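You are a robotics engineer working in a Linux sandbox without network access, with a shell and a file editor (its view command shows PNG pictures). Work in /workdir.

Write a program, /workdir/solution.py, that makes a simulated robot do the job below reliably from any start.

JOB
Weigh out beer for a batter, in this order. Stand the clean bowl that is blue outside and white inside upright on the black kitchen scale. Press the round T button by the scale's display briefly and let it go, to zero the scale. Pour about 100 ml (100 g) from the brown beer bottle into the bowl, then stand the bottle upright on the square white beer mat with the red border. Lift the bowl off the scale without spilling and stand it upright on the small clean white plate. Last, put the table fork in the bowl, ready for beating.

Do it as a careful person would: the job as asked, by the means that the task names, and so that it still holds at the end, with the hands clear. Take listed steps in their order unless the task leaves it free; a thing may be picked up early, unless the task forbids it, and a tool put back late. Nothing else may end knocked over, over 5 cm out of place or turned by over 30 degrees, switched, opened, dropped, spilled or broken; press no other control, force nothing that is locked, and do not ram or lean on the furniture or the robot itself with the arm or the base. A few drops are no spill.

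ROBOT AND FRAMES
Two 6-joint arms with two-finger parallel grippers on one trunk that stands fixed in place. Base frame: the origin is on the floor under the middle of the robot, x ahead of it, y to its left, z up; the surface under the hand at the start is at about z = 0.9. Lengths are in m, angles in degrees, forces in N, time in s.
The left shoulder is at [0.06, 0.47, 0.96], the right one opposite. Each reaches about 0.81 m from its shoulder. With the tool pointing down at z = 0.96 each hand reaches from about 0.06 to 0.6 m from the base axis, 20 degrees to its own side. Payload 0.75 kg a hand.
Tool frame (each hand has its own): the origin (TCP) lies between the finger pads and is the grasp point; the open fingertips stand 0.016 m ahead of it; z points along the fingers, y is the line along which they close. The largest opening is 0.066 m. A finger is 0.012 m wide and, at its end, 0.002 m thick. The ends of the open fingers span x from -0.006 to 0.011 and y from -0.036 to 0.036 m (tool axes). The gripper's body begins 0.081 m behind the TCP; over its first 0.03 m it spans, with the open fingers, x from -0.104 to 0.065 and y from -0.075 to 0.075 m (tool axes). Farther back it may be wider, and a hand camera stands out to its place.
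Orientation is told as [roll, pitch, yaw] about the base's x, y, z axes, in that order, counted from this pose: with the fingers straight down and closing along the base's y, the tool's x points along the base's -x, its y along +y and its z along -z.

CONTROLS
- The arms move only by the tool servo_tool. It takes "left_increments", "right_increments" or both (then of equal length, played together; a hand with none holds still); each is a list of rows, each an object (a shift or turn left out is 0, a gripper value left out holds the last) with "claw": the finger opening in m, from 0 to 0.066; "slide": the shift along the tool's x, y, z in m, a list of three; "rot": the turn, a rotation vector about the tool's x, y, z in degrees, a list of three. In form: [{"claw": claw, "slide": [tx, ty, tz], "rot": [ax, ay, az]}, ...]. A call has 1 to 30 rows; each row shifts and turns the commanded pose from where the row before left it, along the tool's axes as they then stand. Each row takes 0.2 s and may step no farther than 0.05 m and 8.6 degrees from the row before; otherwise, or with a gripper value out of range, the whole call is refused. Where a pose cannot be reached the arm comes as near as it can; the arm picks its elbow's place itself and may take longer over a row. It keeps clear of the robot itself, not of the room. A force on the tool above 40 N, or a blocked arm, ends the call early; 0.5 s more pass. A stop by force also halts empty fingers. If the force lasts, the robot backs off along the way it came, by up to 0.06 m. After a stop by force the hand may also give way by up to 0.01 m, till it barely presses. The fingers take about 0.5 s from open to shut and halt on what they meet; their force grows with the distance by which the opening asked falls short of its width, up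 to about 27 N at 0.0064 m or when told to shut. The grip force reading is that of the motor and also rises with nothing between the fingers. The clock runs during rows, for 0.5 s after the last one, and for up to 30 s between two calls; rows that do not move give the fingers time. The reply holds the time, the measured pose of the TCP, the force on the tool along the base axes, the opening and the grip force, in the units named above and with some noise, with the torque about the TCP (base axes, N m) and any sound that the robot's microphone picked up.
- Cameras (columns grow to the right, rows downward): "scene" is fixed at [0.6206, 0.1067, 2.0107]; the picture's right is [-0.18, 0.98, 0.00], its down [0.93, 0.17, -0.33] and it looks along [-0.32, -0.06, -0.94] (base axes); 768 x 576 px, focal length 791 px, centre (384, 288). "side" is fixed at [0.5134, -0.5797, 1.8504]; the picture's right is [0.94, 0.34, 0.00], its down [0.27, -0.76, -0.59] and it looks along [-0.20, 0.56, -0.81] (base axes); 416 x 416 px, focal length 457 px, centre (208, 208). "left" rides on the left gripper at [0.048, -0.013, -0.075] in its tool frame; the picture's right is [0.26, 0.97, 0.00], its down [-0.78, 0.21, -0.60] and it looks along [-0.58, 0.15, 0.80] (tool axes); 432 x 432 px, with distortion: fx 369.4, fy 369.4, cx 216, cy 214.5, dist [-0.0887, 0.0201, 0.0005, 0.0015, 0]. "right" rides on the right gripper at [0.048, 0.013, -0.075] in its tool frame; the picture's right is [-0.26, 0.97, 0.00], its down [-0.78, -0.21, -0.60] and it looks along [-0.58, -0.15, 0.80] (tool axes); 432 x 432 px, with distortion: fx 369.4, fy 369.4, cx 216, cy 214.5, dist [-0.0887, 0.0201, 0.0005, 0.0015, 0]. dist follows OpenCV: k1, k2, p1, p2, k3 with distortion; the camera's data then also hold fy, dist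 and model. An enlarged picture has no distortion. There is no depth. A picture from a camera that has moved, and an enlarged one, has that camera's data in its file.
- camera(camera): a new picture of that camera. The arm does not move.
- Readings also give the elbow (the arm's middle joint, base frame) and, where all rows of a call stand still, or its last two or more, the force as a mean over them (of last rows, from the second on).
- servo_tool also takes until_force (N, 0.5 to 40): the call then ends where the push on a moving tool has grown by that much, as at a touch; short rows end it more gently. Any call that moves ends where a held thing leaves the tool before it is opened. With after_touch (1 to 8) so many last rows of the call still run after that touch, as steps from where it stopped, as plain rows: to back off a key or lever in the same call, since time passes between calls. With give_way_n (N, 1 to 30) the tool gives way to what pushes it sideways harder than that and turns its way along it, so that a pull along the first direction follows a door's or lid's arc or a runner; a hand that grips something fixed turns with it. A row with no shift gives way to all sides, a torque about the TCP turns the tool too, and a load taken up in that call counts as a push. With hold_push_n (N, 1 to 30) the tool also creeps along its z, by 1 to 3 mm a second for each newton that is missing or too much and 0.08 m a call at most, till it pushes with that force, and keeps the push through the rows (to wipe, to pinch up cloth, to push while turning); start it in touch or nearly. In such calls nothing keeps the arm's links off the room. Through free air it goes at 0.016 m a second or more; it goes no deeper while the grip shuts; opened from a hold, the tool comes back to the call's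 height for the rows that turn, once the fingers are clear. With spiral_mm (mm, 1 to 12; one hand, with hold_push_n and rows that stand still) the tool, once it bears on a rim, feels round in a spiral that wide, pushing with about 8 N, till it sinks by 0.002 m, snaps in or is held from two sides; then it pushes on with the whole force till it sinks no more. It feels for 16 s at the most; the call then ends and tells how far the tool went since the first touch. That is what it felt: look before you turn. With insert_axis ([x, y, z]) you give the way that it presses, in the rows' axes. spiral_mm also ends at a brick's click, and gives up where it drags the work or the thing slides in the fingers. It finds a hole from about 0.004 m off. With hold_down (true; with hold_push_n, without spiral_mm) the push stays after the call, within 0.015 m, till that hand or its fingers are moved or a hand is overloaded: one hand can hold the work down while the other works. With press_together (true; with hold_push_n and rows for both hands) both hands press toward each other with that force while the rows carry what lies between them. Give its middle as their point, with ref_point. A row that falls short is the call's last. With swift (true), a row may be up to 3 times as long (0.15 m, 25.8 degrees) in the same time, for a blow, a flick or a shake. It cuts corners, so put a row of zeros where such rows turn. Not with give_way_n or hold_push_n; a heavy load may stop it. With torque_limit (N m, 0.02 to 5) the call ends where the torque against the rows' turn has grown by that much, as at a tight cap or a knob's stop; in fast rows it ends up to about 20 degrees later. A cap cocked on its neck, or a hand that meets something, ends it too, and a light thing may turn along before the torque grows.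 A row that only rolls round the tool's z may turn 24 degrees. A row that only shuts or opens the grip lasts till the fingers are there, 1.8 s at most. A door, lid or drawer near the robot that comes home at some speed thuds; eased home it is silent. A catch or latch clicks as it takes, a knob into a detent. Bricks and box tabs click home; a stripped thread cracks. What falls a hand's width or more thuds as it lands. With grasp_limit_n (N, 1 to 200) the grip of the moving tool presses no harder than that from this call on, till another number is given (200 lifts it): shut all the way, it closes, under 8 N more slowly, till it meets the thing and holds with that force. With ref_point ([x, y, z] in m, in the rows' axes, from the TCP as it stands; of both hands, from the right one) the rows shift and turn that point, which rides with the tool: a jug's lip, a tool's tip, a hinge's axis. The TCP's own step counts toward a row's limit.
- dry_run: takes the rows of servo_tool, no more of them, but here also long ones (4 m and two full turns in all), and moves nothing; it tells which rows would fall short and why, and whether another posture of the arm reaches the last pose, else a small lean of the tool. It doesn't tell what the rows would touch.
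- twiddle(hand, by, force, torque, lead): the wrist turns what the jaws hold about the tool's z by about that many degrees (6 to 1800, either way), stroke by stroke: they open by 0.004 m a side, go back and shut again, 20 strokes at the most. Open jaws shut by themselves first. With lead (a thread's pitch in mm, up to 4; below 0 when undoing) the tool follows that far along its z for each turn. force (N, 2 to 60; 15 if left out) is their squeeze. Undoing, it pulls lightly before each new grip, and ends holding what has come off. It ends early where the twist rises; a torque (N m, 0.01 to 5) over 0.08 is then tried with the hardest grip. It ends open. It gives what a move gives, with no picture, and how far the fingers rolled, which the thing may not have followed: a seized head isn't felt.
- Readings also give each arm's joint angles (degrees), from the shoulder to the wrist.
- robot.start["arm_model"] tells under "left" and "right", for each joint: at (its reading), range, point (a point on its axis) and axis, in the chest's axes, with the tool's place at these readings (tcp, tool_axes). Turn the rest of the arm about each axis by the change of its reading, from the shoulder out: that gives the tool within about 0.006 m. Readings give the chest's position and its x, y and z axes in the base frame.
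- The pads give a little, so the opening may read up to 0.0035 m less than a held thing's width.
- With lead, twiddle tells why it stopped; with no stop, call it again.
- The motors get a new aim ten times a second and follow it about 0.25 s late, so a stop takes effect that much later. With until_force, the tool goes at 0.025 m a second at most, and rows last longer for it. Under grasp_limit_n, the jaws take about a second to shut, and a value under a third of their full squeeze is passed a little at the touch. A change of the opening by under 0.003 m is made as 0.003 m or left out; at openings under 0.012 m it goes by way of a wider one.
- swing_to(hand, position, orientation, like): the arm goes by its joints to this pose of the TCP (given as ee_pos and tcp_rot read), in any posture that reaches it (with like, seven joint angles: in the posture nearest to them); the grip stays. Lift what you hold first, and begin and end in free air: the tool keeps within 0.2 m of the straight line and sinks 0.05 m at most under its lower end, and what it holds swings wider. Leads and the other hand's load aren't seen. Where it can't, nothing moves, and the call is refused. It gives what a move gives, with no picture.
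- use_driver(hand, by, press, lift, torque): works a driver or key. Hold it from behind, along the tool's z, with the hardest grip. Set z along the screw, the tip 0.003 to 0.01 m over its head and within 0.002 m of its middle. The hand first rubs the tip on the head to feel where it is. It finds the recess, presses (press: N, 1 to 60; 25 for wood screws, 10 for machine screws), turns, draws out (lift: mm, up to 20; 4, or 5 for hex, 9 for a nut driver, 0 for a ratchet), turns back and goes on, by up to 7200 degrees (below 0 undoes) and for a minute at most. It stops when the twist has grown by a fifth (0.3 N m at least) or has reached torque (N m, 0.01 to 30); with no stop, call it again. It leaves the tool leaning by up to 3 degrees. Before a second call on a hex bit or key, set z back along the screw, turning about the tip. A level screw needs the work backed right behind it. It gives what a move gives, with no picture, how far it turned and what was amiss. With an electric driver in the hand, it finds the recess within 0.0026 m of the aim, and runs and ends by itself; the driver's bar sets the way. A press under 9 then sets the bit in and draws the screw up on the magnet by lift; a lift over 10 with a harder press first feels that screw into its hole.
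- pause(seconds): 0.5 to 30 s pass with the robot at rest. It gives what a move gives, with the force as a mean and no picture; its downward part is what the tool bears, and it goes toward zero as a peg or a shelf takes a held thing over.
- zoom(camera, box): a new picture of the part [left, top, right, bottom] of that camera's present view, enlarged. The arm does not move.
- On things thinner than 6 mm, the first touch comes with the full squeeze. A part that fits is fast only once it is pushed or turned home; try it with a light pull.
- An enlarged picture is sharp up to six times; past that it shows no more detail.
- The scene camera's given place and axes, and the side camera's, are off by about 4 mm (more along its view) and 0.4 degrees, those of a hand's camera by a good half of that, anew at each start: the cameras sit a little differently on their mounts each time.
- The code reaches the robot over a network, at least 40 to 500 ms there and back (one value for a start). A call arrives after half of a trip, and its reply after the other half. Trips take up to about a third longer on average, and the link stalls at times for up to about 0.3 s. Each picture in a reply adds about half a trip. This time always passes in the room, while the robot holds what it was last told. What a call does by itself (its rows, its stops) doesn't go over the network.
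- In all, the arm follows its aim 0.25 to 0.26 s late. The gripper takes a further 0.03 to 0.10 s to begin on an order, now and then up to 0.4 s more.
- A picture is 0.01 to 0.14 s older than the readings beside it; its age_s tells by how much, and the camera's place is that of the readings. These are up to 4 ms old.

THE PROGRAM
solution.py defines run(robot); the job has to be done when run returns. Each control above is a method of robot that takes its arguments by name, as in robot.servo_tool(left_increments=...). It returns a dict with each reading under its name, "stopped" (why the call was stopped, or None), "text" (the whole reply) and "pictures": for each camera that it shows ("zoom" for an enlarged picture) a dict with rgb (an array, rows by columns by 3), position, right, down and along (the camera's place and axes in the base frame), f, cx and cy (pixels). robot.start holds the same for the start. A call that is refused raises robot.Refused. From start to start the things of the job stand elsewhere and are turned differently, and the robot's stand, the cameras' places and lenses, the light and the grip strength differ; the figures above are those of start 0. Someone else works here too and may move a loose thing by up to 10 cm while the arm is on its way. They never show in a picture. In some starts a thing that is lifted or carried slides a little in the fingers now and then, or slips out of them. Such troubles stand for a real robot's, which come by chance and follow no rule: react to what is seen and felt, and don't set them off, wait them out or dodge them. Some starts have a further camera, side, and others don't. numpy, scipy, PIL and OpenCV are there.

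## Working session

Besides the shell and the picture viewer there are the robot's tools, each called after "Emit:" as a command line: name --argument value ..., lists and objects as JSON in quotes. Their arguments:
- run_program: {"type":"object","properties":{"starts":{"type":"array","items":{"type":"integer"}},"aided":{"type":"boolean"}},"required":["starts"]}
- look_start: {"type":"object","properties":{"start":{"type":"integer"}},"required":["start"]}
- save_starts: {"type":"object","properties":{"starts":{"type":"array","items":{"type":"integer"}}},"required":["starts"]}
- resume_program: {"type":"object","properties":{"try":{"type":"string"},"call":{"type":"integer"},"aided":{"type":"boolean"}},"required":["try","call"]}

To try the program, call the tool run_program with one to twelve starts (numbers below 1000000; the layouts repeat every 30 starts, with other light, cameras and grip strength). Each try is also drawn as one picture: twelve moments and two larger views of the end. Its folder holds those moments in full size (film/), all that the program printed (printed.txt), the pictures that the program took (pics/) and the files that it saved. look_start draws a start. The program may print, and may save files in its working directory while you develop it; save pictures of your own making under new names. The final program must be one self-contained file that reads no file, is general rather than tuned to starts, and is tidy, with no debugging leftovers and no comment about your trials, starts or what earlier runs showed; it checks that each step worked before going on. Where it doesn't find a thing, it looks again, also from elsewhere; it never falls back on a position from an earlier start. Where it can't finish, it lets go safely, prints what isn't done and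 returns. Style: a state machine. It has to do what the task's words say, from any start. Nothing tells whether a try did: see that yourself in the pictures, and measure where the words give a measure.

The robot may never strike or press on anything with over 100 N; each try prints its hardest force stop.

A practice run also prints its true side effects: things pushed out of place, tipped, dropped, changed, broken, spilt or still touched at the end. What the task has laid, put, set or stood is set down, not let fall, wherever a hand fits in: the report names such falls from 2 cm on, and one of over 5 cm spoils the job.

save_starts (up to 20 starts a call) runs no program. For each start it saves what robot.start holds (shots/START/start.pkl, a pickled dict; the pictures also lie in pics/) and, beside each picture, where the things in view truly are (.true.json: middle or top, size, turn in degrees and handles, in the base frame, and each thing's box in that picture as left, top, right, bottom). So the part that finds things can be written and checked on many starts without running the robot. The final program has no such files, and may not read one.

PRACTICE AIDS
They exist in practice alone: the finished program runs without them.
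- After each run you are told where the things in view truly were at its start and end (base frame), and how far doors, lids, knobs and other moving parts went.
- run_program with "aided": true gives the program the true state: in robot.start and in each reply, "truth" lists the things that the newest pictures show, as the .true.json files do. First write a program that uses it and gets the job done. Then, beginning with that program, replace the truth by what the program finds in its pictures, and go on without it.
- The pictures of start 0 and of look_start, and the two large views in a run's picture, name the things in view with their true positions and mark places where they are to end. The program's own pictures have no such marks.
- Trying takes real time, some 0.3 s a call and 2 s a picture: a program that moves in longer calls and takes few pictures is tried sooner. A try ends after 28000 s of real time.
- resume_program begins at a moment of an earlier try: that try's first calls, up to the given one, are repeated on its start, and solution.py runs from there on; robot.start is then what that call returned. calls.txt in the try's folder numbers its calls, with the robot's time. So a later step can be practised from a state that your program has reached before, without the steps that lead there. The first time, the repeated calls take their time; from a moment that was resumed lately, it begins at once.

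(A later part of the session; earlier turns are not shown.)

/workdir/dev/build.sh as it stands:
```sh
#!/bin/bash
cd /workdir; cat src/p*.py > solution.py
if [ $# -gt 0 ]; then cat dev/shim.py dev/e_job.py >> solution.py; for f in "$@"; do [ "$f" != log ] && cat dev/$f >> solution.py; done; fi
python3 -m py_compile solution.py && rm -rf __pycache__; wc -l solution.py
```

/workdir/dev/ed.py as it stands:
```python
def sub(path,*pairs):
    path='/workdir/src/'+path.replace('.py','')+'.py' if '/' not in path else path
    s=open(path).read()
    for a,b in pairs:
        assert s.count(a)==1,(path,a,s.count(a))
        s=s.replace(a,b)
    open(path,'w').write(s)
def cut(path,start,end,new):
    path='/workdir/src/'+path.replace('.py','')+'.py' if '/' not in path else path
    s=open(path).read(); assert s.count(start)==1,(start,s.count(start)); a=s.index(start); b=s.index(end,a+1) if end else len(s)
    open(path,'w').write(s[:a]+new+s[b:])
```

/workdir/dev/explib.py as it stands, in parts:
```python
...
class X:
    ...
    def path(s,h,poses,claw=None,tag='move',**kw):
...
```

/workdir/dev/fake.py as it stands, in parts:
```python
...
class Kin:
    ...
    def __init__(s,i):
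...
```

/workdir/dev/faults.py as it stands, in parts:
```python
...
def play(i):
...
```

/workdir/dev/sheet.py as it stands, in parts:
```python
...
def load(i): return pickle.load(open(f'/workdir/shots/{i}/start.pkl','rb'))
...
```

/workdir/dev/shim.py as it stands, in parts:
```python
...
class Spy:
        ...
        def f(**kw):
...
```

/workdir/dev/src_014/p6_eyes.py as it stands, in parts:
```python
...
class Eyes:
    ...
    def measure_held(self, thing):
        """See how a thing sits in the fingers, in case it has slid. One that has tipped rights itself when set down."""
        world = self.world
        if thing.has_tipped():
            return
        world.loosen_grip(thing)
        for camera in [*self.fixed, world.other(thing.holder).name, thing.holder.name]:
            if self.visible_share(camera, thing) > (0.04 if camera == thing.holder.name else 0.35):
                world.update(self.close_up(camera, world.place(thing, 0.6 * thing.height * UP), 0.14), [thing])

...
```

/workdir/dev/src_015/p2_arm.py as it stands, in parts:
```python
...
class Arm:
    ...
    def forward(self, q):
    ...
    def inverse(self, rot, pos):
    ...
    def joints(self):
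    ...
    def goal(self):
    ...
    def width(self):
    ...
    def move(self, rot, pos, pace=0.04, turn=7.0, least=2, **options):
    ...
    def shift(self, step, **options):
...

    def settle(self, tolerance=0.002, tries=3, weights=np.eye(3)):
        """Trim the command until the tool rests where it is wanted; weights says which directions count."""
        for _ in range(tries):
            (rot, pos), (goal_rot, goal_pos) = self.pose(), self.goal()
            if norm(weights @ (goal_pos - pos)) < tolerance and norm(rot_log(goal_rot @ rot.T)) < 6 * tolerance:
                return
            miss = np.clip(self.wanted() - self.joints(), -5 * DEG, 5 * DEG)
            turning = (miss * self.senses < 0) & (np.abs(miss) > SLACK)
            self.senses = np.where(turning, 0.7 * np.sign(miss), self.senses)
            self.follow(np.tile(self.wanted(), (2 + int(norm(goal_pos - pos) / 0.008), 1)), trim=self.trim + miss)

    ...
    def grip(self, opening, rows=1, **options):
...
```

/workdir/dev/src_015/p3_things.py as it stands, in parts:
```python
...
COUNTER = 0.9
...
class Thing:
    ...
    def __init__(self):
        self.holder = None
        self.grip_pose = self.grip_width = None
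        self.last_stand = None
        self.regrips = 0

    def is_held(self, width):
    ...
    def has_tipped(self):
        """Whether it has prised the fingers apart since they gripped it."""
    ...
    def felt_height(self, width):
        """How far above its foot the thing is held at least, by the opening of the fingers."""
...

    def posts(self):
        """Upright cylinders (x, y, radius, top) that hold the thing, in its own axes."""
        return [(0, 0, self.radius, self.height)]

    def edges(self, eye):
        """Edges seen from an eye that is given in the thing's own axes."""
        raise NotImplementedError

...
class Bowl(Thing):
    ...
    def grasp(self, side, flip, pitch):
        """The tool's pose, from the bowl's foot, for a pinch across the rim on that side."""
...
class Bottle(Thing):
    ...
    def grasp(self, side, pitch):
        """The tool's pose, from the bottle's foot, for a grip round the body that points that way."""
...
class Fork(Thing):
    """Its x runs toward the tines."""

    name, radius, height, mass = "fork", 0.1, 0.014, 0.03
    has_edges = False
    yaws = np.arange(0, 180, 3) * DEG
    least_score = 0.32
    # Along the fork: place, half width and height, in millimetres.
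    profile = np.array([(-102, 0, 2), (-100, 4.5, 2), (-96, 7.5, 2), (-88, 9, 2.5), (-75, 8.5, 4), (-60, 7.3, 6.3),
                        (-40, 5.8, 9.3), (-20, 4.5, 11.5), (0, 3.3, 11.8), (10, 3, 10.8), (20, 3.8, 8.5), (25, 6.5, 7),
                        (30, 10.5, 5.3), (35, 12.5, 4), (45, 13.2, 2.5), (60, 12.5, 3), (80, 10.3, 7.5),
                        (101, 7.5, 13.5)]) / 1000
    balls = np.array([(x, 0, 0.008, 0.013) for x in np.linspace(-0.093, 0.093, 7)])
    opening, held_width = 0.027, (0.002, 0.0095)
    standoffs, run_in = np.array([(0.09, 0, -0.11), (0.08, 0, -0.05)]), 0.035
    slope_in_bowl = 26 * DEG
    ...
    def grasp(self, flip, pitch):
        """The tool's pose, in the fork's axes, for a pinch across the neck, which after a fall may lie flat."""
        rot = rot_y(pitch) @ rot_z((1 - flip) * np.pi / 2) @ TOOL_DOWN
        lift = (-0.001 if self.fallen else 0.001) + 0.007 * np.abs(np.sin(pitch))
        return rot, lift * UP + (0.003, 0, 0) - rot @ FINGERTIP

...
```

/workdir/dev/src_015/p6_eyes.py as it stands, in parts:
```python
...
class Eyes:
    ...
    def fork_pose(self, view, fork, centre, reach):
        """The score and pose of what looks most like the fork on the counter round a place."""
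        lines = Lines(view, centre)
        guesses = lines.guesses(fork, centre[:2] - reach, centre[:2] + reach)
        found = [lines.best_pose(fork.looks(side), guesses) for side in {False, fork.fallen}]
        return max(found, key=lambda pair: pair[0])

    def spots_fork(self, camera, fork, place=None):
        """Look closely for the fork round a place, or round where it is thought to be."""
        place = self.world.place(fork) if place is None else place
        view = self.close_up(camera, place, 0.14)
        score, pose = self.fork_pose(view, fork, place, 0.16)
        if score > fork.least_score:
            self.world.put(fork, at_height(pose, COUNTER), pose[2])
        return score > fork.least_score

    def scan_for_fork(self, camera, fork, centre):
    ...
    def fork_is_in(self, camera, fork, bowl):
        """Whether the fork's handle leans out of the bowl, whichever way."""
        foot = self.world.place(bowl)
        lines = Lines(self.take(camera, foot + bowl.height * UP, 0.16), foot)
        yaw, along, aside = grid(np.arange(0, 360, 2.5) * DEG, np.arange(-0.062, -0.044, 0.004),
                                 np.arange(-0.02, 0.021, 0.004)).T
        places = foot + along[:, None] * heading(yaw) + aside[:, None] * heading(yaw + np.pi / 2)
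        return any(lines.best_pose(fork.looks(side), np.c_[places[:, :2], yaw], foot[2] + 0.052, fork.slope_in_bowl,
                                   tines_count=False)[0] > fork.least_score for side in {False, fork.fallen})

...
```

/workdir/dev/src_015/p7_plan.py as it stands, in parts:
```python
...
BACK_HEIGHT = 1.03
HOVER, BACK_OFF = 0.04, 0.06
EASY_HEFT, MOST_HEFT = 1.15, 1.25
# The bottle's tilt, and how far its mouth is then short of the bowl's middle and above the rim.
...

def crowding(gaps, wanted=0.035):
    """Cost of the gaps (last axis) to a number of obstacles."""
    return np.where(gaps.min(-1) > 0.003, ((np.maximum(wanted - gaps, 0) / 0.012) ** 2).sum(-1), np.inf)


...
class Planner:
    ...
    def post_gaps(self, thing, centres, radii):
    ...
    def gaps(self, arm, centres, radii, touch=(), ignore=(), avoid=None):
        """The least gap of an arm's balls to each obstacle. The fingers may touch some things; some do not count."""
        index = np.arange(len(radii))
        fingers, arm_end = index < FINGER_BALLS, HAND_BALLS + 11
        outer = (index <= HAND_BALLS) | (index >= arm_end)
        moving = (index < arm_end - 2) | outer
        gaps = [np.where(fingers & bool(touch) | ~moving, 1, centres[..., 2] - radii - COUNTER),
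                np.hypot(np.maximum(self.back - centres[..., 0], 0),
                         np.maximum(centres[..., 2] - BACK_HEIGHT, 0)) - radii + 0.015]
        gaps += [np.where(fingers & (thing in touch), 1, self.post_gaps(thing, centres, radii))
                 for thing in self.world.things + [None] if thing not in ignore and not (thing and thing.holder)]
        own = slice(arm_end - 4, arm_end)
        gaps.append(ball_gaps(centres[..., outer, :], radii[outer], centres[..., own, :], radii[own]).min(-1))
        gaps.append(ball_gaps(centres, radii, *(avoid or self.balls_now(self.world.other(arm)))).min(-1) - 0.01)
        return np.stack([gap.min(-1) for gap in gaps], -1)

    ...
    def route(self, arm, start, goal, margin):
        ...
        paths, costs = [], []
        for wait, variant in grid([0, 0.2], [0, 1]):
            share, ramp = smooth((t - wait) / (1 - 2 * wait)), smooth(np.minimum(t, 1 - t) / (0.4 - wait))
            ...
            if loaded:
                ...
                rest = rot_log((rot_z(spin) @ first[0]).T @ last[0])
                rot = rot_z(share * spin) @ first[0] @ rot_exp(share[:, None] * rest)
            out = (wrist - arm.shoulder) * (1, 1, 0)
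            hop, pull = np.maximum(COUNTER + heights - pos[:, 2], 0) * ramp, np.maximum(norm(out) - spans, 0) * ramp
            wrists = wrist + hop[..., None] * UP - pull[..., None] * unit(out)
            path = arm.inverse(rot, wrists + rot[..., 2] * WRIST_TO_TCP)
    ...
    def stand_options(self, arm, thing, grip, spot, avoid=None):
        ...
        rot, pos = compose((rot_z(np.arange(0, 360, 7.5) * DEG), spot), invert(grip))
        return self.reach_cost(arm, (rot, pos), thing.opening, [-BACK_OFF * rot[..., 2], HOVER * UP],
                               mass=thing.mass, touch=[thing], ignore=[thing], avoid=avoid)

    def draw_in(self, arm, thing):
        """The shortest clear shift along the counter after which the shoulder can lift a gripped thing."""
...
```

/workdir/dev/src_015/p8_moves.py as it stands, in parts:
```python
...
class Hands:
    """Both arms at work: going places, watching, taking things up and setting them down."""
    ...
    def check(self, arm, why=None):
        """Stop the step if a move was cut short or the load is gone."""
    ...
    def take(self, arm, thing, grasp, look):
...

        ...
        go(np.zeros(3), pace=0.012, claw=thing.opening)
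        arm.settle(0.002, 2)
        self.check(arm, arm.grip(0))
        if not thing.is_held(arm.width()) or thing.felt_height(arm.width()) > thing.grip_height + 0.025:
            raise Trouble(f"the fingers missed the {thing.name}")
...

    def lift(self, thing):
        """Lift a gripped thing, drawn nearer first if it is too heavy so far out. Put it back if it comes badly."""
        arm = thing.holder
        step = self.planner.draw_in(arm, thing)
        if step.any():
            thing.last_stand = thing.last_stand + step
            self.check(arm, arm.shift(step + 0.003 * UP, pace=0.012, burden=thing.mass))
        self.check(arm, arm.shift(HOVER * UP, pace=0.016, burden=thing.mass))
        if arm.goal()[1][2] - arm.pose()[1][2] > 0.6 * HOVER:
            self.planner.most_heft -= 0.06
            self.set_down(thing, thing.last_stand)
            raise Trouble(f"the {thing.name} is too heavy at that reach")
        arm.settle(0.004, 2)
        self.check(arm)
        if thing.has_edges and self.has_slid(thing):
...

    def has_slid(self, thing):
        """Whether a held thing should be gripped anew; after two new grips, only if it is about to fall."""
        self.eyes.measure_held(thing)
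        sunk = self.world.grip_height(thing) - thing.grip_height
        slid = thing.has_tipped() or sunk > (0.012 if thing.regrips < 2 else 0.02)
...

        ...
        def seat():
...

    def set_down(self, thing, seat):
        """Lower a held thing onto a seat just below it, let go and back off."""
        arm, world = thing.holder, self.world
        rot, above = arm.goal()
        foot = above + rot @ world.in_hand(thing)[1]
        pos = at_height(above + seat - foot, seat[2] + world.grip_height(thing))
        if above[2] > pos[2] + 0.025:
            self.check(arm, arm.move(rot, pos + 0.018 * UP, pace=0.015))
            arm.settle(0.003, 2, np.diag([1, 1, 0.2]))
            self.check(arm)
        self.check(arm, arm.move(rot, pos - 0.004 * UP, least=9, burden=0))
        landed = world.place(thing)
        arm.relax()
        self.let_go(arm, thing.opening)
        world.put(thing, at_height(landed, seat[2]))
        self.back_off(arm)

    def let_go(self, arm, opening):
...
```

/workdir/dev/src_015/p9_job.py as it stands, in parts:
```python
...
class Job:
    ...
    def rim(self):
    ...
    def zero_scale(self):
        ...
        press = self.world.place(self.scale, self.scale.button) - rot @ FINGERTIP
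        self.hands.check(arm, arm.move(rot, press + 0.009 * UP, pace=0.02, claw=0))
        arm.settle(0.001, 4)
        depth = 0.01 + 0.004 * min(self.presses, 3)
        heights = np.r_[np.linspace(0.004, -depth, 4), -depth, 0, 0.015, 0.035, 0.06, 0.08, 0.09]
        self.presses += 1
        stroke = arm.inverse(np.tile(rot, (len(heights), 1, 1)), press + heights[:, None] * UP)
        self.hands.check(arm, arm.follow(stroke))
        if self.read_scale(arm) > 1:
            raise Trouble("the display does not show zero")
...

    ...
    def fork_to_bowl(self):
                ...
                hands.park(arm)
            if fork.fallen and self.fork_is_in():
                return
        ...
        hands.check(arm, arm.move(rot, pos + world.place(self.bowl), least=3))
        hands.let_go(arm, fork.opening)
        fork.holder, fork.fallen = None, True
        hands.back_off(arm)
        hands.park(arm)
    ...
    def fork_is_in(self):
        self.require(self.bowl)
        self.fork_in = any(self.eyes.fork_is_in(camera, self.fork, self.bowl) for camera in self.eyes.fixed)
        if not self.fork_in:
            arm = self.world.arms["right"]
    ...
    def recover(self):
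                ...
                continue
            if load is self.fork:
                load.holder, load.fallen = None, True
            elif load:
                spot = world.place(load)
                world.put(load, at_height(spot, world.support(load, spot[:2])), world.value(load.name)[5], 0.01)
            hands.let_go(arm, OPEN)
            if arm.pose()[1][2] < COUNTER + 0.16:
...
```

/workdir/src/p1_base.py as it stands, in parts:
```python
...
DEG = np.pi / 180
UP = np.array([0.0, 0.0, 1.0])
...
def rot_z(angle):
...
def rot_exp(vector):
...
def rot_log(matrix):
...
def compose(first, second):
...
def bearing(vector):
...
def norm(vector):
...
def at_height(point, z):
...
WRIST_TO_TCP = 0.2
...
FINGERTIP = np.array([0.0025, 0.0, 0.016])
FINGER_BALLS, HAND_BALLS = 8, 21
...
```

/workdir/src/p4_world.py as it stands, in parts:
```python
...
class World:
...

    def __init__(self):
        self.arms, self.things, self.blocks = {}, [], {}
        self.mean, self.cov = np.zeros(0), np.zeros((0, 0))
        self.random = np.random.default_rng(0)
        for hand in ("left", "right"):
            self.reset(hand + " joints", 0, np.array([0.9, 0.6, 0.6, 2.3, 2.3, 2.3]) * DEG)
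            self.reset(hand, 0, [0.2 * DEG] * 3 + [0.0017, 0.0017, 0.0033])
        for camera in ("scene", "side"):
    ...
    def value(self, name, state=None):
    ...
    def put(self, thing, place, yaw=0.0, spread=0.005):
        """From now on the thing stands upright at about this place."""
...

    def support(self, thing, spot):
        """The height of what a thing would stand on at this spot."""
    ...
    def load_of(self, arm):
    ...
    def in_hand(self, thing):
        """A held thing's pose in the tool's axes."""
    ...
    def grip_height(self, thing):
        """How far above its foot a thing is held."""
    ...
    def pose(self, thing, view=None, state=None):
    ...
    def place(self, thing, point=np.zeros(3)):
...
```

```bash
cd /workdir/dev; export OMP_NUM_THREADS=1 OPENBLAS_NUM_THREADS=1; cat > e100.py <<'EOF'
from ed import *
# 1: fork score by hand
sub('p3_things',
("""    least_score = 0.32
""","""    least_score, least_score_by_hand = 0.32, 0.24
"""),
("""        self.last_stand = None
        self.regrips = 0
""","""        self.last_stand = None
        self.grasps = self.regrips = 0
"""),
("""    def __init__(self):
        super().__init__()
        self.fallen = False

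    def posts(self):
        return []
""","""    def posts(self):
        return []

    def sides(self):
        \"\"\"Whether it may lie upside down, which it can once it has been in the hand.\"\"\"
        return {False, self.grasps > 0}
"""),
("""        \"\"\"The tool's pose, in the fork's axes, for a pinch across the neck, which after a fall may lie flat.\"\"\"
""","""        \"\"\"The tool's pose, in the fork's axes, for a pinch across the neck; deeper after misses, as it may lie flat.\"\"\"
"""),
("""        lift = (-0.001 if self.fallen else 0.001) + 0.007 * np.abs(np.sin(pitch))
""","""        lift = np.interp(self.grasps, (1, 3), (0.001, -0.003)) + 0.007 * np.abs(np.sin(pitch))
"""))
sub('p6_eyes',
("for side in {False, fork.fallen}]","for side in fork.sides()]"),
("""        if score > fork.least_score:
            self.world.put(fork, at_height(pose, COUNTER), pose[2])
        return score > fork.least_score
""","""        found = score > (fork.least_score if camera in self.fixed else fork.least_score_by_hand)
        if found:
            self.world.put(fork, at_height(pose, COUNTER), pose[2])
        return found
"""),
("for side in {False, fork.fallen})","for side in fork.sides())"))
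# 3: settle
sub('p2_arm',
('''    def settle(self, tolerance=0.002, tries=3, weights=np.eye(3)):
        """Trim the command until the tool rests where it is wanted; weights says which directions count."""
''','''    def settle(self, tolerance=0.002, tries=3, upward=1.0):
        """Trim the command until the tool rests where it is wanted; upward says how much its height counts."""
'''),
("""            if norm(weights @ (goal_pos - pos)) < tolerance and norm(rot_log(goal_rot @ rot.T)) < 6 * tolerance:
                return
            miss = np.clip(self.wanted() - self.joints(), -5 * DEG, 5 * DEG)
""","""            if norm((goal_pos - pos) * (1, 1, upward)) < tolerance and norm(rot_log(goal_rot @ rot.T)) < 6 * tolerance:
                return
            wanted = self.wanted() if upward else self.inverse(goal_rot, at_height(goal_pos, pos[2]))
            miss = np.clip(np.nan_to_num(wanted - self.joints()), -5 * DEG, 5 * DEG)
"""))
# 4: carrying
sub('p7_plan',
("""HOVER, BACK_OFF = 0.04, 0.06
""","""HOVER, BACK_OFF = 0.042, 0.06
"""),
('''def crowding(gaps, wanted=0.035):''','''def lift_from(spot):
    """The shift that brings a thing from a spot to the height of carrying, which is just clear of all flat things."""
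    return (COUNTER + HOVER - spot[2]) * UP


def crowding(gaps, wanted=0.035):'''),
('''        """The least gap of an arm's balls to each obstacle. The fingers may touch some things; some do not count."""
''','''        """The least gap of an arm's balls to each obstacle.

        The fingers may touch some things, and some things do not count. A load passes over whatever is flat.
        """
'''),
("""        outer = (index <= HAND_BALLS) | (index >= arm_end)
        moving = (index < arm_end - 2) | outer
        gaps = [np.where(fingers & bool(touch) | ~moving, 1, centres[..., 2] - radii - COUNTER),
""","""        carried = index >= arm_end
        outer = (index <= HAND_BALLS) | carried
        gaps = [np.where(fingers & bool(touch) | (index >= arm_end - 2), 1, centres[..., 2] - radii - COUNTER),
"""),
("""        gaps += [np.where(fingers & (thing in touch), 1, self.post_gaps(thing, centres, radii))
                 for thing in self.world.things + [None] if thing not in ignore and not (thing and thing.holder)]
""","""        gaps += [np.where(fingers & (thing in touch) | carried & (not thing.is_tall), 1,
                          self.post_gaps(thing, centres, radii))
                 for thing in self.world.things if thing not in ignore and not thing.holder]
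        gaps.append(self.post_gaps(None, centres, radii))
"""),
("""                rot = rot_z(share * spin) @ first[0] @ rot_exp(share[:, None] * rest)
""","""                rot = rot_z(share * spin) @ first[0] @ rot_exp(share[:, None] * rest)
                pos[:, 2] = np.interp(share, (0, 1), (first[1][2], last[1][2]))
                wrist[:, 2] = pos[:, 2] - rot[:, 2, 2] * WRIST_TO_TCP
"""),
("[-BACK_OFF * rot[..., 2], HOVER * UP],","[-BACK_OFF * rot[..., 2], lift_from(spot)],"))
sub('p8_moves',
("""        arm.settle(0.002, 2)
        self.check(arm, arm.grip(0))
""","""        arm.settle(0.002, 2, upward=float(thing.is_tall))
        self.check(arm, arm.grip(0))
        thing.grasps += 1
"""),
("""        arm = thing.holder
        step = self.planner.draw_in(arm, thing)
""","""        arm = thing.holder
        step, rise = self.planner.draw_in(arm, thing), lift_from(thing.last_stand)
"""),
("""        self.check(arm, arm.shift(HOVER * UP, pace=0.016, burden=thing.mass))
        if arm.goal()[1][2] - arm.pose()[1][2] > 0.6 * HOVER:
""","""        self.check(arm, arm.shift(rise, pace=0.012, burden=thing.mass))
        if arm.goal()[1][2] - arm.pose()[1][2] > 0.65 * rise[2]:
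"""),
("""            arm.settle(0.004, 2)
            if base and""","""            if thing.has_tipped():
                return self.set_down(thing, spot)
            arm.settle(0.004, 2)
            if base and"""))
cut('p8_moves','    def set_down(self','        landed = ','''    def set_down(self, thing, seat):
        """Lower a held thing onto a seat just below it, let go and back off. A tipped one is eased upright."""
        arm, world = thing.holder, self.world
        rot = arm.goal()[0]
        pos = seat - rot @ world.in_hand(thing)[1]

        def down():
            return at_height(pos, seat[2] + max(world.grip_height(thing), thing.felt_height(arm.width())))

        if not thing.has_tipped() and arm.goal()[1][2] > down()[2] + 0.018:
            self.check(arm, arm.move(rot, down() + 0.018 * UP, pace=0.015))
            arm.settle(0.003, 2, upward=0.2)
            self.check(arm)
        while thing.has_tipped() and arm.goal()[1][2] > down()[2] + 0.01:
            self.check(arm, arm.shift(-0.008 * UP))
        self.check(arm, arm.move(rot, down() - 0.004 * UP, least=9, burden=0))
''')
# 2: the fork's whereabouts
sub('p4_world',
('''    def support(self, thing, spot):''','''    def drop(self, thing):
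        """A held thing has left the hand, and is taken to be on whatever was below it."""
        rot, pos = self.pose(thing)
        self.put(thing, at_height(pos, self.support(thing, pos[:2])), bearing(rot[:, 0]), 0.01)

    def support(self, thing, spot):'''))
sub('p9_job',
("if fork.fallen and self.fork_is_in():","if fork.grasps and norm((world.place(fork) - self.rim())[:2]) < 0.11 and self.fork_is_in():"),
("""        hands.let_go(arm, fork.opening)
        fork.holder, fork.fallen = None, True
""","""        hands.let_go(arm, fork.opening)
        world.drop(fork)
"""),
("""        self.fork_in = any(self.eyes.fork_is_in(camera, self.fork, self.bowl) for camera in self.eyes.fixed)
""","""        self.fork_in = self.eyes.fork_is_in("scene", self.fork, self.bowl)
"""),
("""            if load is self.fork:
                load.holder, load.fallen = None, True
            elif load:
                spot = world.place(load)
                world.put(load, at_height(spot, world.support(load, spot[:2])), world.value(load.name)[5], 0.01)
""","""            if load:
                world.drop(load)
"""))
EOF
PYTHONPATH=. python3 e100.py && grep -n "fallen" ../src/*.py *.py | grep -v "^e[0-9]*.py" | head; awk 'length>120{print FILENAME": "FNR}' ../src/*.py; cat fake.py | head -120
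```

```text
../src/p5_display.py: 4
../src/p5_display.py: 5
../src/p5_display.py: 6
../src/p5_display.py: 7
../src/p5_display.py: 8
../src/p5_display.py: 9
../src/p5_display.py: 10
../src/p5_display.py: 11
../src/p5_display.py: 12
../src/p5_display.py: 13
../src/p5_display.py: 14
../src/p5_display.py: 15
../src/p5_display.py: 16
../src/p5_display.py: 17
"""Kinematic stand-in for the robot: tests flow and planning on the saved layouts."""
from lib import *
import traceback
class Refused(Exception): pass
class Kin:
    Refused=Refused
    def __init__(s,i):
        s.start=load(i); s.r={k:v for k,v in s.start.items() if k not in('pictures','arm_model','text')}
        link,w=setup(s.start); s.arms=w.arms; s.q={h:a.read_joints() for h,a in w.arms.items()}; s.cmd=dict(s.q); s.gain=np.random.default_rng(i).uniform(.8,1.25,(2,6)); s.t=0; s.calls=0; s.job=None; s.trace=[]; s.level=0; s.out=0; s.tared=False; s.hefts={}
    def reply(s):
        s.calls+=1; r=dict(s.r); r['time_s']=s.t; r['stopped']=None
        for h,a in s.arms.items():
            R,p=a.forward(s.q[h]); r[h+'_ee_pos']=p.tolist(); r[h+'_tcp_rot']=Rotation.from_matrix(R@TOOL_DOWN).as_euler('xyz',degrees=True).tolist()
            r[h+'_joint angles']=np.insert(s.q[h]*a.signs/DEG,2,0).tolist()
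        s.r=r; return r
    def servo_tool(s,**kw):
        for h,a in s.arms.items():
            rows=kw.get(h+'_increments')
            if not rows: continue
            assert len(rows)<=30
            R,p=a.forward(s.cmd[h])
            for row in rows:
                if norm(np.array(row['slide']))>.05 or norm(np.array(row['rot']))>8.6: raise Refused(f"row too long {norm(np.array(row['slide'])):.3f} {norm(np.array(row['rot'])):.1f}")
                p=p+R@row['slide']; R=R@rot_exp(np.array(row['rot'])*DEG); q=a.inverse(R,p)
                assert np.isfinite(q).all() and np.abs(q-s.q[h]).max()<30*DEG,(q/DEG,s.q[h]/DEG)
                s.drive(h,q); s.t+=.2; s.trace.append((s.state,h,dict(s.q)))
                if 'claw' in row:
                    w=row['claw']
                    if w==0:
                        for t,ww in((s.job.bowl,.0105),(s.job.bottle,.058),(s.job.fork,.006)):
                            if t in s.job.world.things and norm(s.job.world.place(t)[:2]-p[:2])<(.085 if t is s.job.bowl else .02) and p[2]<1.03 and s.state!='zero_scale': w=ww
                        if s.state=='zero_scale': s.tared=True
                    s.r[h+'_width']=w
                s.flow(.2)
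            s.t+=.7; s.flow(.7)
        return s.reply()
    def drive(s,h,q):
        a=s.arms[h]; ld=s.job.world.load_of(s.job.world.arms[h]); m=ld.mass if ld and s.job.world.place(ld)[2]>.921 else 0
        s.hefts[s.state,h]=max(s.hefts.get((s.state,h),0),float(heft(s.q[h],m)) if m else 0); G=a.lead(q,0,m); F=(a.lead(q,1,m)-G)*s.gain[1]*1.08; free=q-G*s.gain[0]; s.cmd[h]=q; s.q[h]=np.clip(s.q[h],free-F,free+F)
    def flow(s,dt):
        b=s.job.bottle
        if b.holder:
            tilt=np.arccos(np.clip((b.holder.forward(s.q[b.holder.name])[0]@b.grip_pose[0].T)[2,2],-1,1))/DEG
            s.out+=max(20*(tilt-85)-s.out,0)*(1-np.exp(-dt/1.7))
    def swing_to(s,hand,position,orientation,like):
        s.drive(hand,np.array(like)[REAL_JOINTS]*s.arms[hand].signs*DEG); s.t+=3; return s.reply()
    def pause(s,seconds): s.t+=seconds; s.flow(seconds); return s.reply()
def true_put(w,t,T):
    a=T.get(NAMES[t.name]) or dict(centre=np.array(T['side plate']['centre'])+(-.01,.2,0),yaw=-90)
    yaw=a['yaw']+(90 if t.name=='scale' else 0)
    w.put(t,[*a['centre'][:2],.9],yaw*DEG if len(t.yaws)>1 else 0,.001)
def shuffled(T,seed):
    import copy; T=copy.deepcopy(T); g=np.random.default_rng(seed); Rr={'cereal bowl':.078,'beer bottle':.035,'beer mat':.06,'side plate':.1,'table fork':.02}
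    sc=np.array((T.get('kitchen scale') or dict(centre=np.array(T['side plate']['centre'])+(-.01,.2,0)))['centre']); T['kitchen scale']=dict(centre=sc,yaw=-90)
    while True:
        n=g.choice(list(Rr),p=(.3,.3,.2,.1,.1)); c=np.array(T[n]['centre'])+g.uniform(.05,.1)*heading(g.uniform(0,7))
        if not sc[0]-.18+Rr[n]<c[0]<sc[0]+.16-Rr[n]: continue
        if norm(np.maximum(np.abs(c-sc)[:2]-(.11,.085),0))<Rr[n]: continue
        if any(norm((c-T[m]['centre'])[:2])<Rr[n]+Rr[m] for m in Rr if m!=n): continue
        T[n]['centre']=c; T['moved']=f'{n} {c[:2].round(2)}'; return T
def play(i,verbose=False):
    k=Kin(i%30); T=truth(i%30)
    if i>=30: T=shuffled(T,i)
    job=Job(k); k.job=job; e=job.eyes; w=job.world; k.pics=0
    def take(*a,**kw): k.pics+=1; k.t+=.2; return 1
    e.take=take; e.confirm=lambda t: take() and True; e.spots=lambda c,t: take() and True; e.spots_fork=e.spots
    e.scan=lambda c,t,v: true_put(w,t,T) or True
    w.update=lambda v,things=None: things or w.things
    e.grams=lambda c,sc,refit=True: take() and (int(k.out) if k.tared else 333)
    job.find_fork=lambda: true_put(w,job.fork,T)
    e.fork_is_in=lambda *a: True; e.measure_held=lambda t: take()
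    ns=job.next_state
    def nxt():
        s=ns(); k.state=s.__name__ if s else ''; return s
    job.next_state=nxt
    k.notes=[]
    for name in('bowl_grasp','press_options','bottle_grasp','fork_grasp'):
        def wrapf(f,name=name):
            def g(*a,**kw):
                t0=time.process_time(); r=f(*a,**kw); k.notes.append(r and f"{name[:6]}:{r[0].name[0]} {np.round(r[2]/DEG).astype(int)} {time.process_time()-t0:.1f}s" or 'none'); return r
            return g
        setattr(job.planner,name,wrapf(getattr(job.planner,name)))
    import io,contextlib; buf=io.StringIO(); t0=time.time()
    try:
        with contextlib.redirect_stdout(buf): job.run()
    except Exception: buf.write(traceback.format_exc())
    out=buf.getvalue().strip().split('\n')
    if verbose or len(out)>10 or 'Done' not in out[-1]: print(i,T.get('moved',''),len(out),f'{k.t:.0f}s',out[-1][:30],sorted({o[19:] for o in out if 'trouble' in o}))
    if verbose or 'Traceback' in buf.getvalue(): print(buf.getvalue())
    if verbose: print('\n'.join(k.notes))
    return k
if __name__=='__main__':
    for i in eval(sys.argv[1]): play(i,len(sys.argv)>2)
```

```bash
cd /workdir/dev; export OMP_NUM_THREADS=1 OPENBLAS_NUM_THREADS=1; cat > e101.py <<'EOF'
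from ed import *
sub('p8_moves',
("""        arm.settle(0.002, 2, upward=float(thing.is_tall))
""","""        on_counter = (grasp()[1] + grasp()[0] @ FINGERTIP)[2] < COUNTER + 0.01
        arm.settle(0.002, 2, upward=0 if on_counter else 1)
"""))
EOF
PYTHONPATH=. python3 e101.py; grep -n "fallen\|weights=" faults.py e_job.py shim.py fake.py t5[234].py; cat fuzz.sh; time bash fuzz.sh 0 30
```

```text
export OMP_NUM_THREADS=1 OPENBLAS_NUM_THREADS=1; cd /workdir
python3 dev/fake.py "range($1,$2,2)" > /tmp/a.txt & python3 dev/fake.py "range($1+1,$2,2)" > /tmp/b.txt; wait; cat /tmp/a.txt /tmp/b.txt | sort -n | cut -c1-200 | head -30
real	2m31.734s
user	4m27.719s
sys	0m26.429s
```

```bash
cd /workdir/dev; export OMP_NUM_THREADS=1 OPENBLAS_NUM_THREADS=1; cat faults.py; cat > t57.py <<'EOF'
"""foot heights and horizontal clearances in loaded travels (kinematic)"""
from fake import *
orig=Hands.travel
rows=[]
def travel(self,arm,goals,claw=None):
    k=self.link.robot; n=len(k.trace); ld=self.world.load_of(arm); r=orig(self,arm,goals,claw)
    if ld and len(k.trace)>n:
        q=np.array([t[2][arm.name] for t in k.trace[n:]]); g=self.world.in_hand(ld); f=compose(arm.forward(q),g)[1]
        rows.append(f"{k.state[:13]}:{(f[:,2].min()-.9)*1000:.0f}..{(f[:,2].max()-.9)*1000:.0f}")
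    return r
Hands.travel=travel
for cur in eval(sys.argv[1]):
    rows.clear(); play(cur); print(cur,*rows)
EOF
(python3 t57.py 'range(0,30,2)' > /tmp/a.txt &  python3 t57.py 'range(1,30,2)' > /tmp/b.txt; wait; sort -n /tmp/a.txt /tmp/b.txt)
```

```text
"""Random faults on the stand-in: looks for crashes and endless loops."""
import fake
from fake import *
def play(i):
    g=np.random.default_rng(i); k=Kin(i%30); T=truth(i%30); rate=g.choice([.01,.03,.08])
    job=Job(k); k.job=job; e=job.eyes; w=job.world; k.state=''
    hit=lambda p=1: g.random()<rate*p
    def take(*a,**kw): k.t+=.2; return 1
    e.take=take; e.confirm=lambda t: (False if hit() else None if hit() else shove(t)); e.spots=lambda c,t: not hit() and shove(t); e.spots_fork=e.spots
    def shove(t):
        if hit() and not t.holder and t in w.things: w.mean[w.blocks[t.name][:2]]+=g.uniform(-.03,.03,2)
        return True
    e.scan=lambda c,t,v: not hit(3) and (true_put(w,t,T) or True)
    w.update=lambda v,things=None: [] if hit() else things or w.things
    e.grams=lambda c,sc,refit=True: None if hit(2) else (int(k.out) if k.tared else 333)
    e.scan_for_fork=lambda c,f,centre: not hit(5) and (true_put(w,f,T) or True)
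    e.fork_is_in=lambda *a: not hit(5)
    def held(t):
        if hit(3): w.mean[w.blocks[t.name][2]]-=.02
    e.measure_held=held
    servo,swing=k.servo_tool,k.swing_to
    def servo2(**kw):
        h='left' if 'left_increments' in kw else 'right'; key=h+'_increments'
        if k.calls>3000: raise SystemError('endless')
        if hit(.3):
            kw[key]=kw[key][:g.integers(1,len(kw[key])+1)]; r=servo(**kw); r['stopped']='force'; k.cmd[h]=k.q[h]; return r
        if hit(.3) and w.load_of(w.arms[h]): k.r[h+'_width']=g.choice([0,.015,.03,.05])
        return servo(**kw)
    def swing2(**kw):
        if hit(2): raise Refused('no')
        return swing(**kw)
    k.servo_tool,k.swing_to=servo2,swing2
    ns=job.next_state
    def nxt():
        s=ns(); k.state=s.__name__ if s else ''; return s
    job.next_state=nxt
    import io,contextlib; buf=io.StringIO()
    try:
        with contextlib.redirect_stdout(buf): job.run()
    except Exception: buf.write(traceback.format_exc())
    out=buf.getvalue().strip().split('\n')
    print(i,rate,len(out),f'{k.t:.0f}s',out[-1][:100],'| open',[round(a.width(),3) for a in w.arms.values()],flush=True)
    if 'Traceback' in buf.getvalue() or len(sys.argv)>2: print('\n'.join(out[-(99 if len(sys.argv)>2 else 16):]),flush=True)
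for i in eval(sys.argv[1]): play(i)
0 bowl_to_scale:41..46 pour:38..63 bottle_to_mat:38..62 bowl_to_plate:39..45 fork_to_bowl:43..184
1 bowl_to_scale:38..45 pour:38..66 bottle_to_mat:41..66 bowl_to_plate:38..40 fork_to_bowl:44..183
2 bowl_to_scale:39..44 pour:45..68 bottle_to_mat:41..67 bowl_to_plate:40..41 fork_to_bowl:45..182
3 bowl_to_scale:40..44 pour:45..68 bottle_to_mat:41..67 bowl_to_plate:40..42 fork_to_bowl:44..183
4 bowl_to_scale:41..45 pour:40..66 bottle_to_mat:41..66 bowl_to_plate:42..44 fork_to_bowl:44..182
5 bowl_to_scale:32..36 pour:43..68 bottle_to_mat:42..68 bowl_to_plate:41..42 fork_to_bowl:46..143
6 bowl_to_scale:34..35 pour:41..64 bottle_to_mat:39..64 bowl_to_plate:34..36 fork_to_bowl:44..183
7 bowl_to_scale:39..45 pour:43..65 bottle_to_mat:41..65 bowl_to_plate:36..43 fork_to_bowl:41..185
8 bowl_to_scale:36..38 pour:40..66 bottle_to_mat:41..65 bowl_to_plate:38..40 fork_to_bowl:45..184
9 bowl_to_scale:38..47 pour:43..64 bottle_to_mat:39..63 bowl_to_plate:36..43 fork_to_bowl:42..185
10 bowl_to_scale:42..46 pour:36..61 bottle_to_mat:39..61 bowl_to_plate:37..44 fork_to_bowl:42..182
11 bowl_to_scale:41..189 pour:43..69 bottle_to_mat:42..68 bowl_to_plate:42..44 fork_to_bowl:44..181
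12 bowl_to_scale:42..43 pour:42..68 bottle_to_mat:42..68 bowl_to_plate:43..44 fork_to_bowl:44..142
13 bowl_to_scale:37..46 pour:42..69 bottle_to_mat:42..69 bowl_to_plate:43..45 fork_to_bowl:45..142
14 bowl_to_scale:37..43 pour:33..60 bottle_to_mat:38..59 bowl_to_plate:39..44 fork_to_bowl:43..184
15 bowl_to_scale:39..48 pour:39..66 bottle_to_mat:40..65 bowl_to_plate:36..39 fork_to_bowl:45..143
16 bowl_to_scale:43..46 pour:41..66 bottle_to_mat:41..65 bowl_to_plate:36..41 fork_to_bowl:43..145
17 bowl_to_scale:39..46 pour:43..60 bottle_to_mat:36..59 bowl_to_plate:40..46 fork_to_bowl:42..184
18 bowl_to_scale:41..47 pour:33..61 bottle_to_mat:37..61 bowl_to_plate:34..37 fork_to_bowl:43..182
19 bowl_to_scale:39..47 pour:36..61 bottle_to_mat:37..60 bowl_to_plate:33..36 fork_to_bowl:44..145
20 bowl_to_scale:41..44 pour:41..64 bottle_to_mat:40..63 bowl_to_plate:35..41 fork_to_bowl:40..183
21 bowl_to_scale:37..46 pour:42..68 bottle_to_mat:42..68 bowl_to_plate:42..46 fork_to_bowl:44..143
22 bowl_to_scale:43..49 pour:37..62 bottle_to_mat:38..61 bowl_to_plate:38..44 fork_to_bowl:43..185
23 bowl_to_scale:39..45 pour:42..67 bottle_to_mat:41..72 bowl_to_plate:34..37 fork_to_bowl:44..183
24 bowl_to_scale:41..240 pour:44..68 bottle_to_mat:41..67 bowl_to_plate:41..44 fork_to_bowl:44..183
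25 bowl_to_scale:43..47 pour:34..62 bottle_to_mat:37..61 bowl_to_plate:39..44 fork_to_bowl:43..183
26 bowl_to_scale:31..36 pour:40..67 bottle_to_mat:40..67 bowl_to_plate:33..37 fork_to_bowl:45..182
27 bowl_to_scale:42..47 pour:41..67 bottle_to_mat:40..66 bowl_to_plate:38..39 fork_to_bowl:45..184
28 bowl_to_scale:40..45 pour:38..64 bottle_to_mat:42..64 bowl_to_plate:35..43 fork_to_bowl:41..183
29 bowl_to_scale:32..35 pour:40..66 bottle_to_mat:40..65 bowl_to_plate:34..36 fork_to_bowl:45..183
```

```bash
cd /workdir/dev; export OMP_NUM_THREADS=1 OPENBLAS_NUM_THREADS=1; sed -i 's/^HOVER, BACK_OFF = 0.042, 0.06/HOVER, BACK_OFF = 0.045, 0.06/' ../src/p7_plan.py; (timeout 500 python3 faults.py 'range(0,24,2)' > /tmp/a.txt &  timeout 500 python3 faults.py 'range(1,24,2)' > /tmp/b.txt; wait; sort -n /tmp/a.txt /tmp/b.txt | cut -c1-170); rm -rf src_016; cp -r ../src src_016; bash build.sh log
```

```text
0 0.08 23 302s Not done: bowl on the scale and scale zeroed; about 100 g of beer poured; bottle on the mat; bowl on | open [0.066, 0.066]
1 0.03 23 633s Done. The scale showed 97 g of beer. | open [0.066, 0.066]
2 0.08 24 328s Not done: about 100 g of beer poured; bottle on the mat; bowl on the plate; fork in the bowl; last l | open [0.058, 0.066]
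3 0.08 17 326s Not done: bowl on the scale and scale zeroed; about 100 g of beer poured; bottle on the mat; bowl on | open [0.066, 0.066]
4 0.08 30 569s Not done: about 100 g of beer poured; bottle on the mat; bowl on the plate; fork in the bowl; last l | open [0.066, 0.066]
5 0.08 17 193s Not done: bowl on the scale and scale zeroed; about 100 g of beer poured; bottle on the mat; bowl on | open [0.066, 0.066]
6 0.03 15 383s Done. The scale showed 97 g of beer. | open [0.066, 0.066]
7 0.08 38 539s Not done: bottle on the mat; fork in the bowl; last look. The scale showed 97 g of beer. | open [0.066, 0.066]
8 0.08 30 636s Not done: about 100 g of beer poured; bottle on the mat; bowl on the plate; fork in the bowl; last l | open [0.066, 0.066]
9 0.03 23 581s Done. The scale showed 98 g of beer. | open [0.066, 0.066]
10 0.08 25 489s Not done: about 100 g of beer poured; bottle on the mat; bowl on the plate; fork in the bowl; last l | open [0.066, 0.066]
11 0.01 10 276s Done. The scale showed 98 g of beer. | open [0.066, 0.066]
12 0.03 17 271s Not done: bowl on the scale and scale zeroed; about 100 g of beer poured; bottle on the mat; bowl on | open [0.066, 0.066]
13 0.08 19 224s Not done: bowl on the scale and scale zeroed; about 100 g of beer poured; bottle on the mat; bowl on | open [0.066, 0.066]
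14 0.01 17 304s Not done: about 100 g of beer poured; bottle on the mat; bowl on the plate; fork in the bowl; last l | open [0.066, 0.066]
15 0.08 25 521s Not done: about 100 g of beer poured; bottle on the mat; bowl on the plate; fork in the bowl; last l | open [0.066, 0.066]
16 0.03 30 320s Not done: about 100 g of beer poured; bottle on the mat; bowl on the plate; fork in the bowl; last l | open [np.float64(0.05), 0.066]
17 0.08 40 618s Done. The scale showed 96 g of beer. | open [0.066, 0.066]
18 0.08 20 397s Not done: bowl on the scale and scale zeroed; about 100 g of beer poured; bottle on the mat; bowl on | open [0.066, 0.066]
19 0.03 14 343s Done. The scale showed 97 g of beer. | open [0.066, 0.066]
20 0.08 31 453s Not done: about 100 g of beer poured; bottle on the mat; bowl on the plate; fork in the bowl; last l | open [0.066, 0.066]
21 0.01 10 275s Done. The scale showed 97 g of beer. | open [0.066, 0.066]
22 0.08 18 164s Not done: bowl on the scale and scale zeroed; about 100 g of beer poured; bottle on the mat; bowl on | open [0.066, 0.066]
23 0.01 12 277s Done. The scale showed 97 g of beer. | open [0.066, 0.066]
2189 solution.py
```

```bash
cd /workdir/dev; export OMP_NUM_THREADS=1 OPENBLAS_NUM_THREADS=1; (timeout 500 python3 faults.py '[14,12]' v > /tmp/a.txt &  timeout 500 python3 faults.py '[16,2]' v > /tmp/b.txt; wait; cat /tmp/a.txt /tmp/b.txt | cut -c1-170)
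```

```text
14 0.01 17 304s Not done: about 100 g of beer poured; bottle on the mat; bowl on the plate; fork in the bowl; last l | open [0.066, 0.066]
0.0 s  survey
   6.0 s  calibrate
  46.2 s  bowl to scale
  98.3 s  zero scale
 128.8 s  pour
 139.5 s  trouble: the bottle is not where it was
 152.8 s  pour
 187.4 s  trouble: the bottle has slid in the fingers
 194.2 s  pour
 209.9 s  trouble: the bottle has slid in the fingers
 216.7 s  pour
 232.4 s  trouble: the bottle has slid in the fingers
 239.2 s  pour
 254.9 s  trouble: the bottle has slid in the fingers
 261.7 s  pour
 277.4 s  trouble: the bottle has slid in the fingers
Not done: about 100 g of beer poured; bottle on the mat; bowl on the plate; fork in the bowl; last look. The scale showed 0 g of beer.
12 0.03 17 271s Not done: bowl on the scale and scale zeroed; about 100 g of beer poured; bottle on the mat; bowl on | open [0.066, 0.066]
0.0 s  survey
   6.0 s  calibrate
  49.5 s  bowl to scale
 104.4 s  zero scale
 121.3 s  trouble: the right arm stopped: force
 133.7 s  zero scale
 139.6 s  trouble: the scale does not feel the bowl
 149.6 s  zero scale
 157.4 s  trouble: the scale does not feel the bowl
 167.6 s  bowl to scale
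 213.9 s  zero scale
 229.2 s  trouble: the scale does not feel the bowl
 239.2 s  zero scale
 245.1 s  trouble: the scale does not feel the bowl
 255.1 s  zero scale
 261.0 s  trouble: the scale does not feel the bowl
Not done: bowl on the scale and scale zeroed; about 100 g of beer poured; bottle on the mat; bowl on the plate; fork in the bowl; last look. The scale showed 0 g of beer.
16 0.03 30 320s Not done: about 100 g of beer poured; bottle on the mat; bowl on the plate; fork in the bowl; last l | open [np.float64(0.05), 0.066]
0.0 s  survey
  19.6 s  calibrate
  62.1 s  bowl to scale
  64.6 s  trouble: the left arm stopped: force
  79.3 s  bowl to scale
 118.1 s  zero scale
 139.7 s  pour
 174.7 s  trouble: the bottle has slid in the fingers
 183.4 s  pour
 201.2 s  trouble: the bottle has slid in the fingers
 209.9 s  pour
 227.5 s  trouble: the bottle has slid in the fingers
 236.2 s  pour
 253.8 s  trouble: the bottle has slid in the fingers
 262.5 s  pour
 280.1 s  trouble: the bottle has slid in the fingers
 288.8 s  pour
 306.4 s  trouble: the bottle has slid in the fingers
 315.1 s  survey
 315.1 s  bowl to scale
 315.1 s  trouble: no clear way for the left arm
 316.4 s  survey
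 316.4 s  bowl to scale
 316.4 s  trouble: no clear way for the left arm
 317.7 s  bowl to scale
 317.7 s  trouble: no clear way for the left arm
 318.8 s  bowl to scale
 318.8 s  trouble: no clear way for the left arm
 319.9 s  trouble: no clear way for the left arm
Not done: about 100 g of beer poured; bottle on the mat; bowl on the plate; fork in the bowl; last look. The scale showed 0 g of beer.
2 0.08 24 328s Not done: about 100 g of beer poured; bottle on the mat; bowl on the plate; fork in the bowl; last l | open [0.058, 0.066]
0.0 s  survey
   6.0 s  calibrate
  47.4 s  bowl to scale
  96.7 s  trouble: the right arm stopped: force
 127.1 s  survey
 127.1 s  bowl to scale
 175.7 s  trouble: the scale is not where it was
 178.3 s  trouble: the left arm stopped: force
 191.6 s  zero scale
 213.8 s  bowl to scale
 238.8 s  trouble: the right arm stopped: force
 268.3 s  zero scale
 290.6 s  pour
 316.5 s  trouble: the bowl is not where it was
 323.7 s  survey
 323.7 s  bowl to scale
 323.7 s  trouble: no clear way for the left arm
 325.0 s  bowl to scale
 325.0 s  trouble: no clear way for the left arm
 326.1 s  bowl to scale
 326.1 s  trouble: no clear way for the left arm
 327.2 s  survey
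 327.2 s  trouble: no clear way for the left arm
Not done: about 100 g of beer poured; bottle on the mat; bowl on the plate; fork in the bowl; last look. The scale showed 0 g of beer.
```

```bash
cd /workdir/dev; export OMP_NUM_THREADS=1 OPENBLAS_NUM_THREADS=1; cat > /tmp/dbg.py <<'EOF'
import sys; sys.path.insert(0,'/workdir/dev'); sys.argv=['x','[]']
import faults
from faults import *
orig=Hands.has_slid
def hs(self,thing):
    r=orig(self,thing); print('   slid?',r,thing.name,self.world.grip_height(thing),thing.holder.width(),thing.grip_width,thing.last_stand,self.world.place(thing),file=sys.stderr); return r
Hands.has_slid=hs
sys.argv=['x','[]','v']
faults.play(14)
EOF
python3 /tmp/dbg.py 2>&1 | cut -c1-170
```

```text
   slid? False bowl 0.04866197099611709 0.0105 0.0105 [0.335 0.077 0.9  ] [0.3359 0.0778 0.9472]
   slid? False bottle 0.08820588193312973 0.058 0.058 [0.5383 0.0168 0.9   ] [0.5374 0.0163 0.9441]
   slid? False bottle 0.08820588193312974 0.058 0.058 [0.5383 0.0168 0.9   ] [0.4415 0.0244 0.9596]
   slid? False bottle 0.08820588193312975 0.05 0.058 [0.5383 0.0168 0.9   ] [0.4412 0.0242 0.9598]
   slid? False bottle 0.08820588193312973 0.05 0.058 [0.5383 0.0168 0.9   ] [0.4412 0.0242 0.9598]
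   slid? False bottle 0.08820588193312975 0.05 0.058 [0.5383 0.0168 0.9   ] [0.4412 0.0242 0.9598]
   slid? False bottle 0.08820588193312971 0.05 0.058 [0.5383 0.0168 0.9   ] [0.4412 0.0242 0.9598]
14 0.01 17 304s Not done: about 100 g of beer poured; bottle on the mat; bowl on the plate; fork in the bowl; last l | open [0.066, 0.066]
0.0 s  survey
   6.0 s  calibrate
  46.2 s  bowl to scale
  98.3 s  zero scale
 128.8 s  pour
 139.5 s  trouble: the bottle is not where it was
 152.8 s  pour
 187.4 s  trouble: the bottle has slid in the fingers
 194.2 s  pour
 209.9 s  trouble: the bottle has slid in the fingers
 216.7 s  pour
 232.4 s  trouble: the bottle has slid in the fingers
 239.2 s  pour
 254.9 s  trouble: the bottle has slid in the fingers
 261.7 s  pour
 277.4 s  trouble: the bottle has slid in the fingers
Not done: about 100 g of beer poured; bottle on the mat; bowl on the plate; fork in the bowl; last look. The scale showed 0 g of beer.
```

```bash
cd /workdir/dev; export OMP_NUM_THREADS=1 OPENBLAS_NUM_THREADS=1; cat > e102.py <<'EOF'
from ed import *
sub('p8_moves',
('''    def has_slid(self, thing):''','''    def held_height(self, thing):
        """How far above its foot a thing is held, by what is seen and what is felt."""
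        return max(self.world.grip_height(thing), thing.felt_height(thing.holder.width()))

    def has_slid(self, thing):'''),
("sunk = self.world.grip_height(thing) - thing.grip_height","sunk = self.held_height(thing) - thing.grip_height"),
("seat[2] + max(world.grip_height(thing), thing.felt_height(arm.width())))","seat[2] + self.held_height(thing))"))
sub('p9_job',
("""        self.hands.check(arm, arm.move(rot, press + 0.009 * UP, pace=0.02, claw=0))
        arm.settle(0.001, 4)
        depth = 0.01 + 0.004 * min(self.presses, 3)
        heights = np.r_[np.linspace(0.004, -depth, 4), -depth, 0, 0.015, 0.035, 0.06, 0.08, 0.09]
        self.presses += 1
""","""        depth = 0.01 + 0.004 * min(self.presses, 3)
        self.presses += 1
        self.hands.check(arm, arm.move(rot, press + 0.009 * UP, pace=0.02, claw=0))
        arm.settle(0.001, 4)
        heights = np.r_[np.linspace(0.004, -depth, 4), -depth, 0, 0.015, 0.035, 0.06, 0.08, 0.09]
"""))
EOF
PYTHONPATH=. python3 e102.py;  (timeout 500 python3 faults.py '[14,12]'  > /tmp/a.txt &  timeout 500 python3 fake.py '[0,1,2]'  > /tmp/b.txt; wait; cat /tmp/a.txt /tmp/b.txt | cut -c1-170); rm -rf src_016; cp -r ../src src_016; bash build.sh log
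```

```text
14 0.01 18 465s Done. The scale showed 98 g of beer. | open [0.066, 0.066]
12 0.03 21 463s Not done: about 100 g of beer poured; bottle on the mat; bowl on the plate; fork in the bowl; last l | open [0.066, 0.066]
2193 solution.py
```

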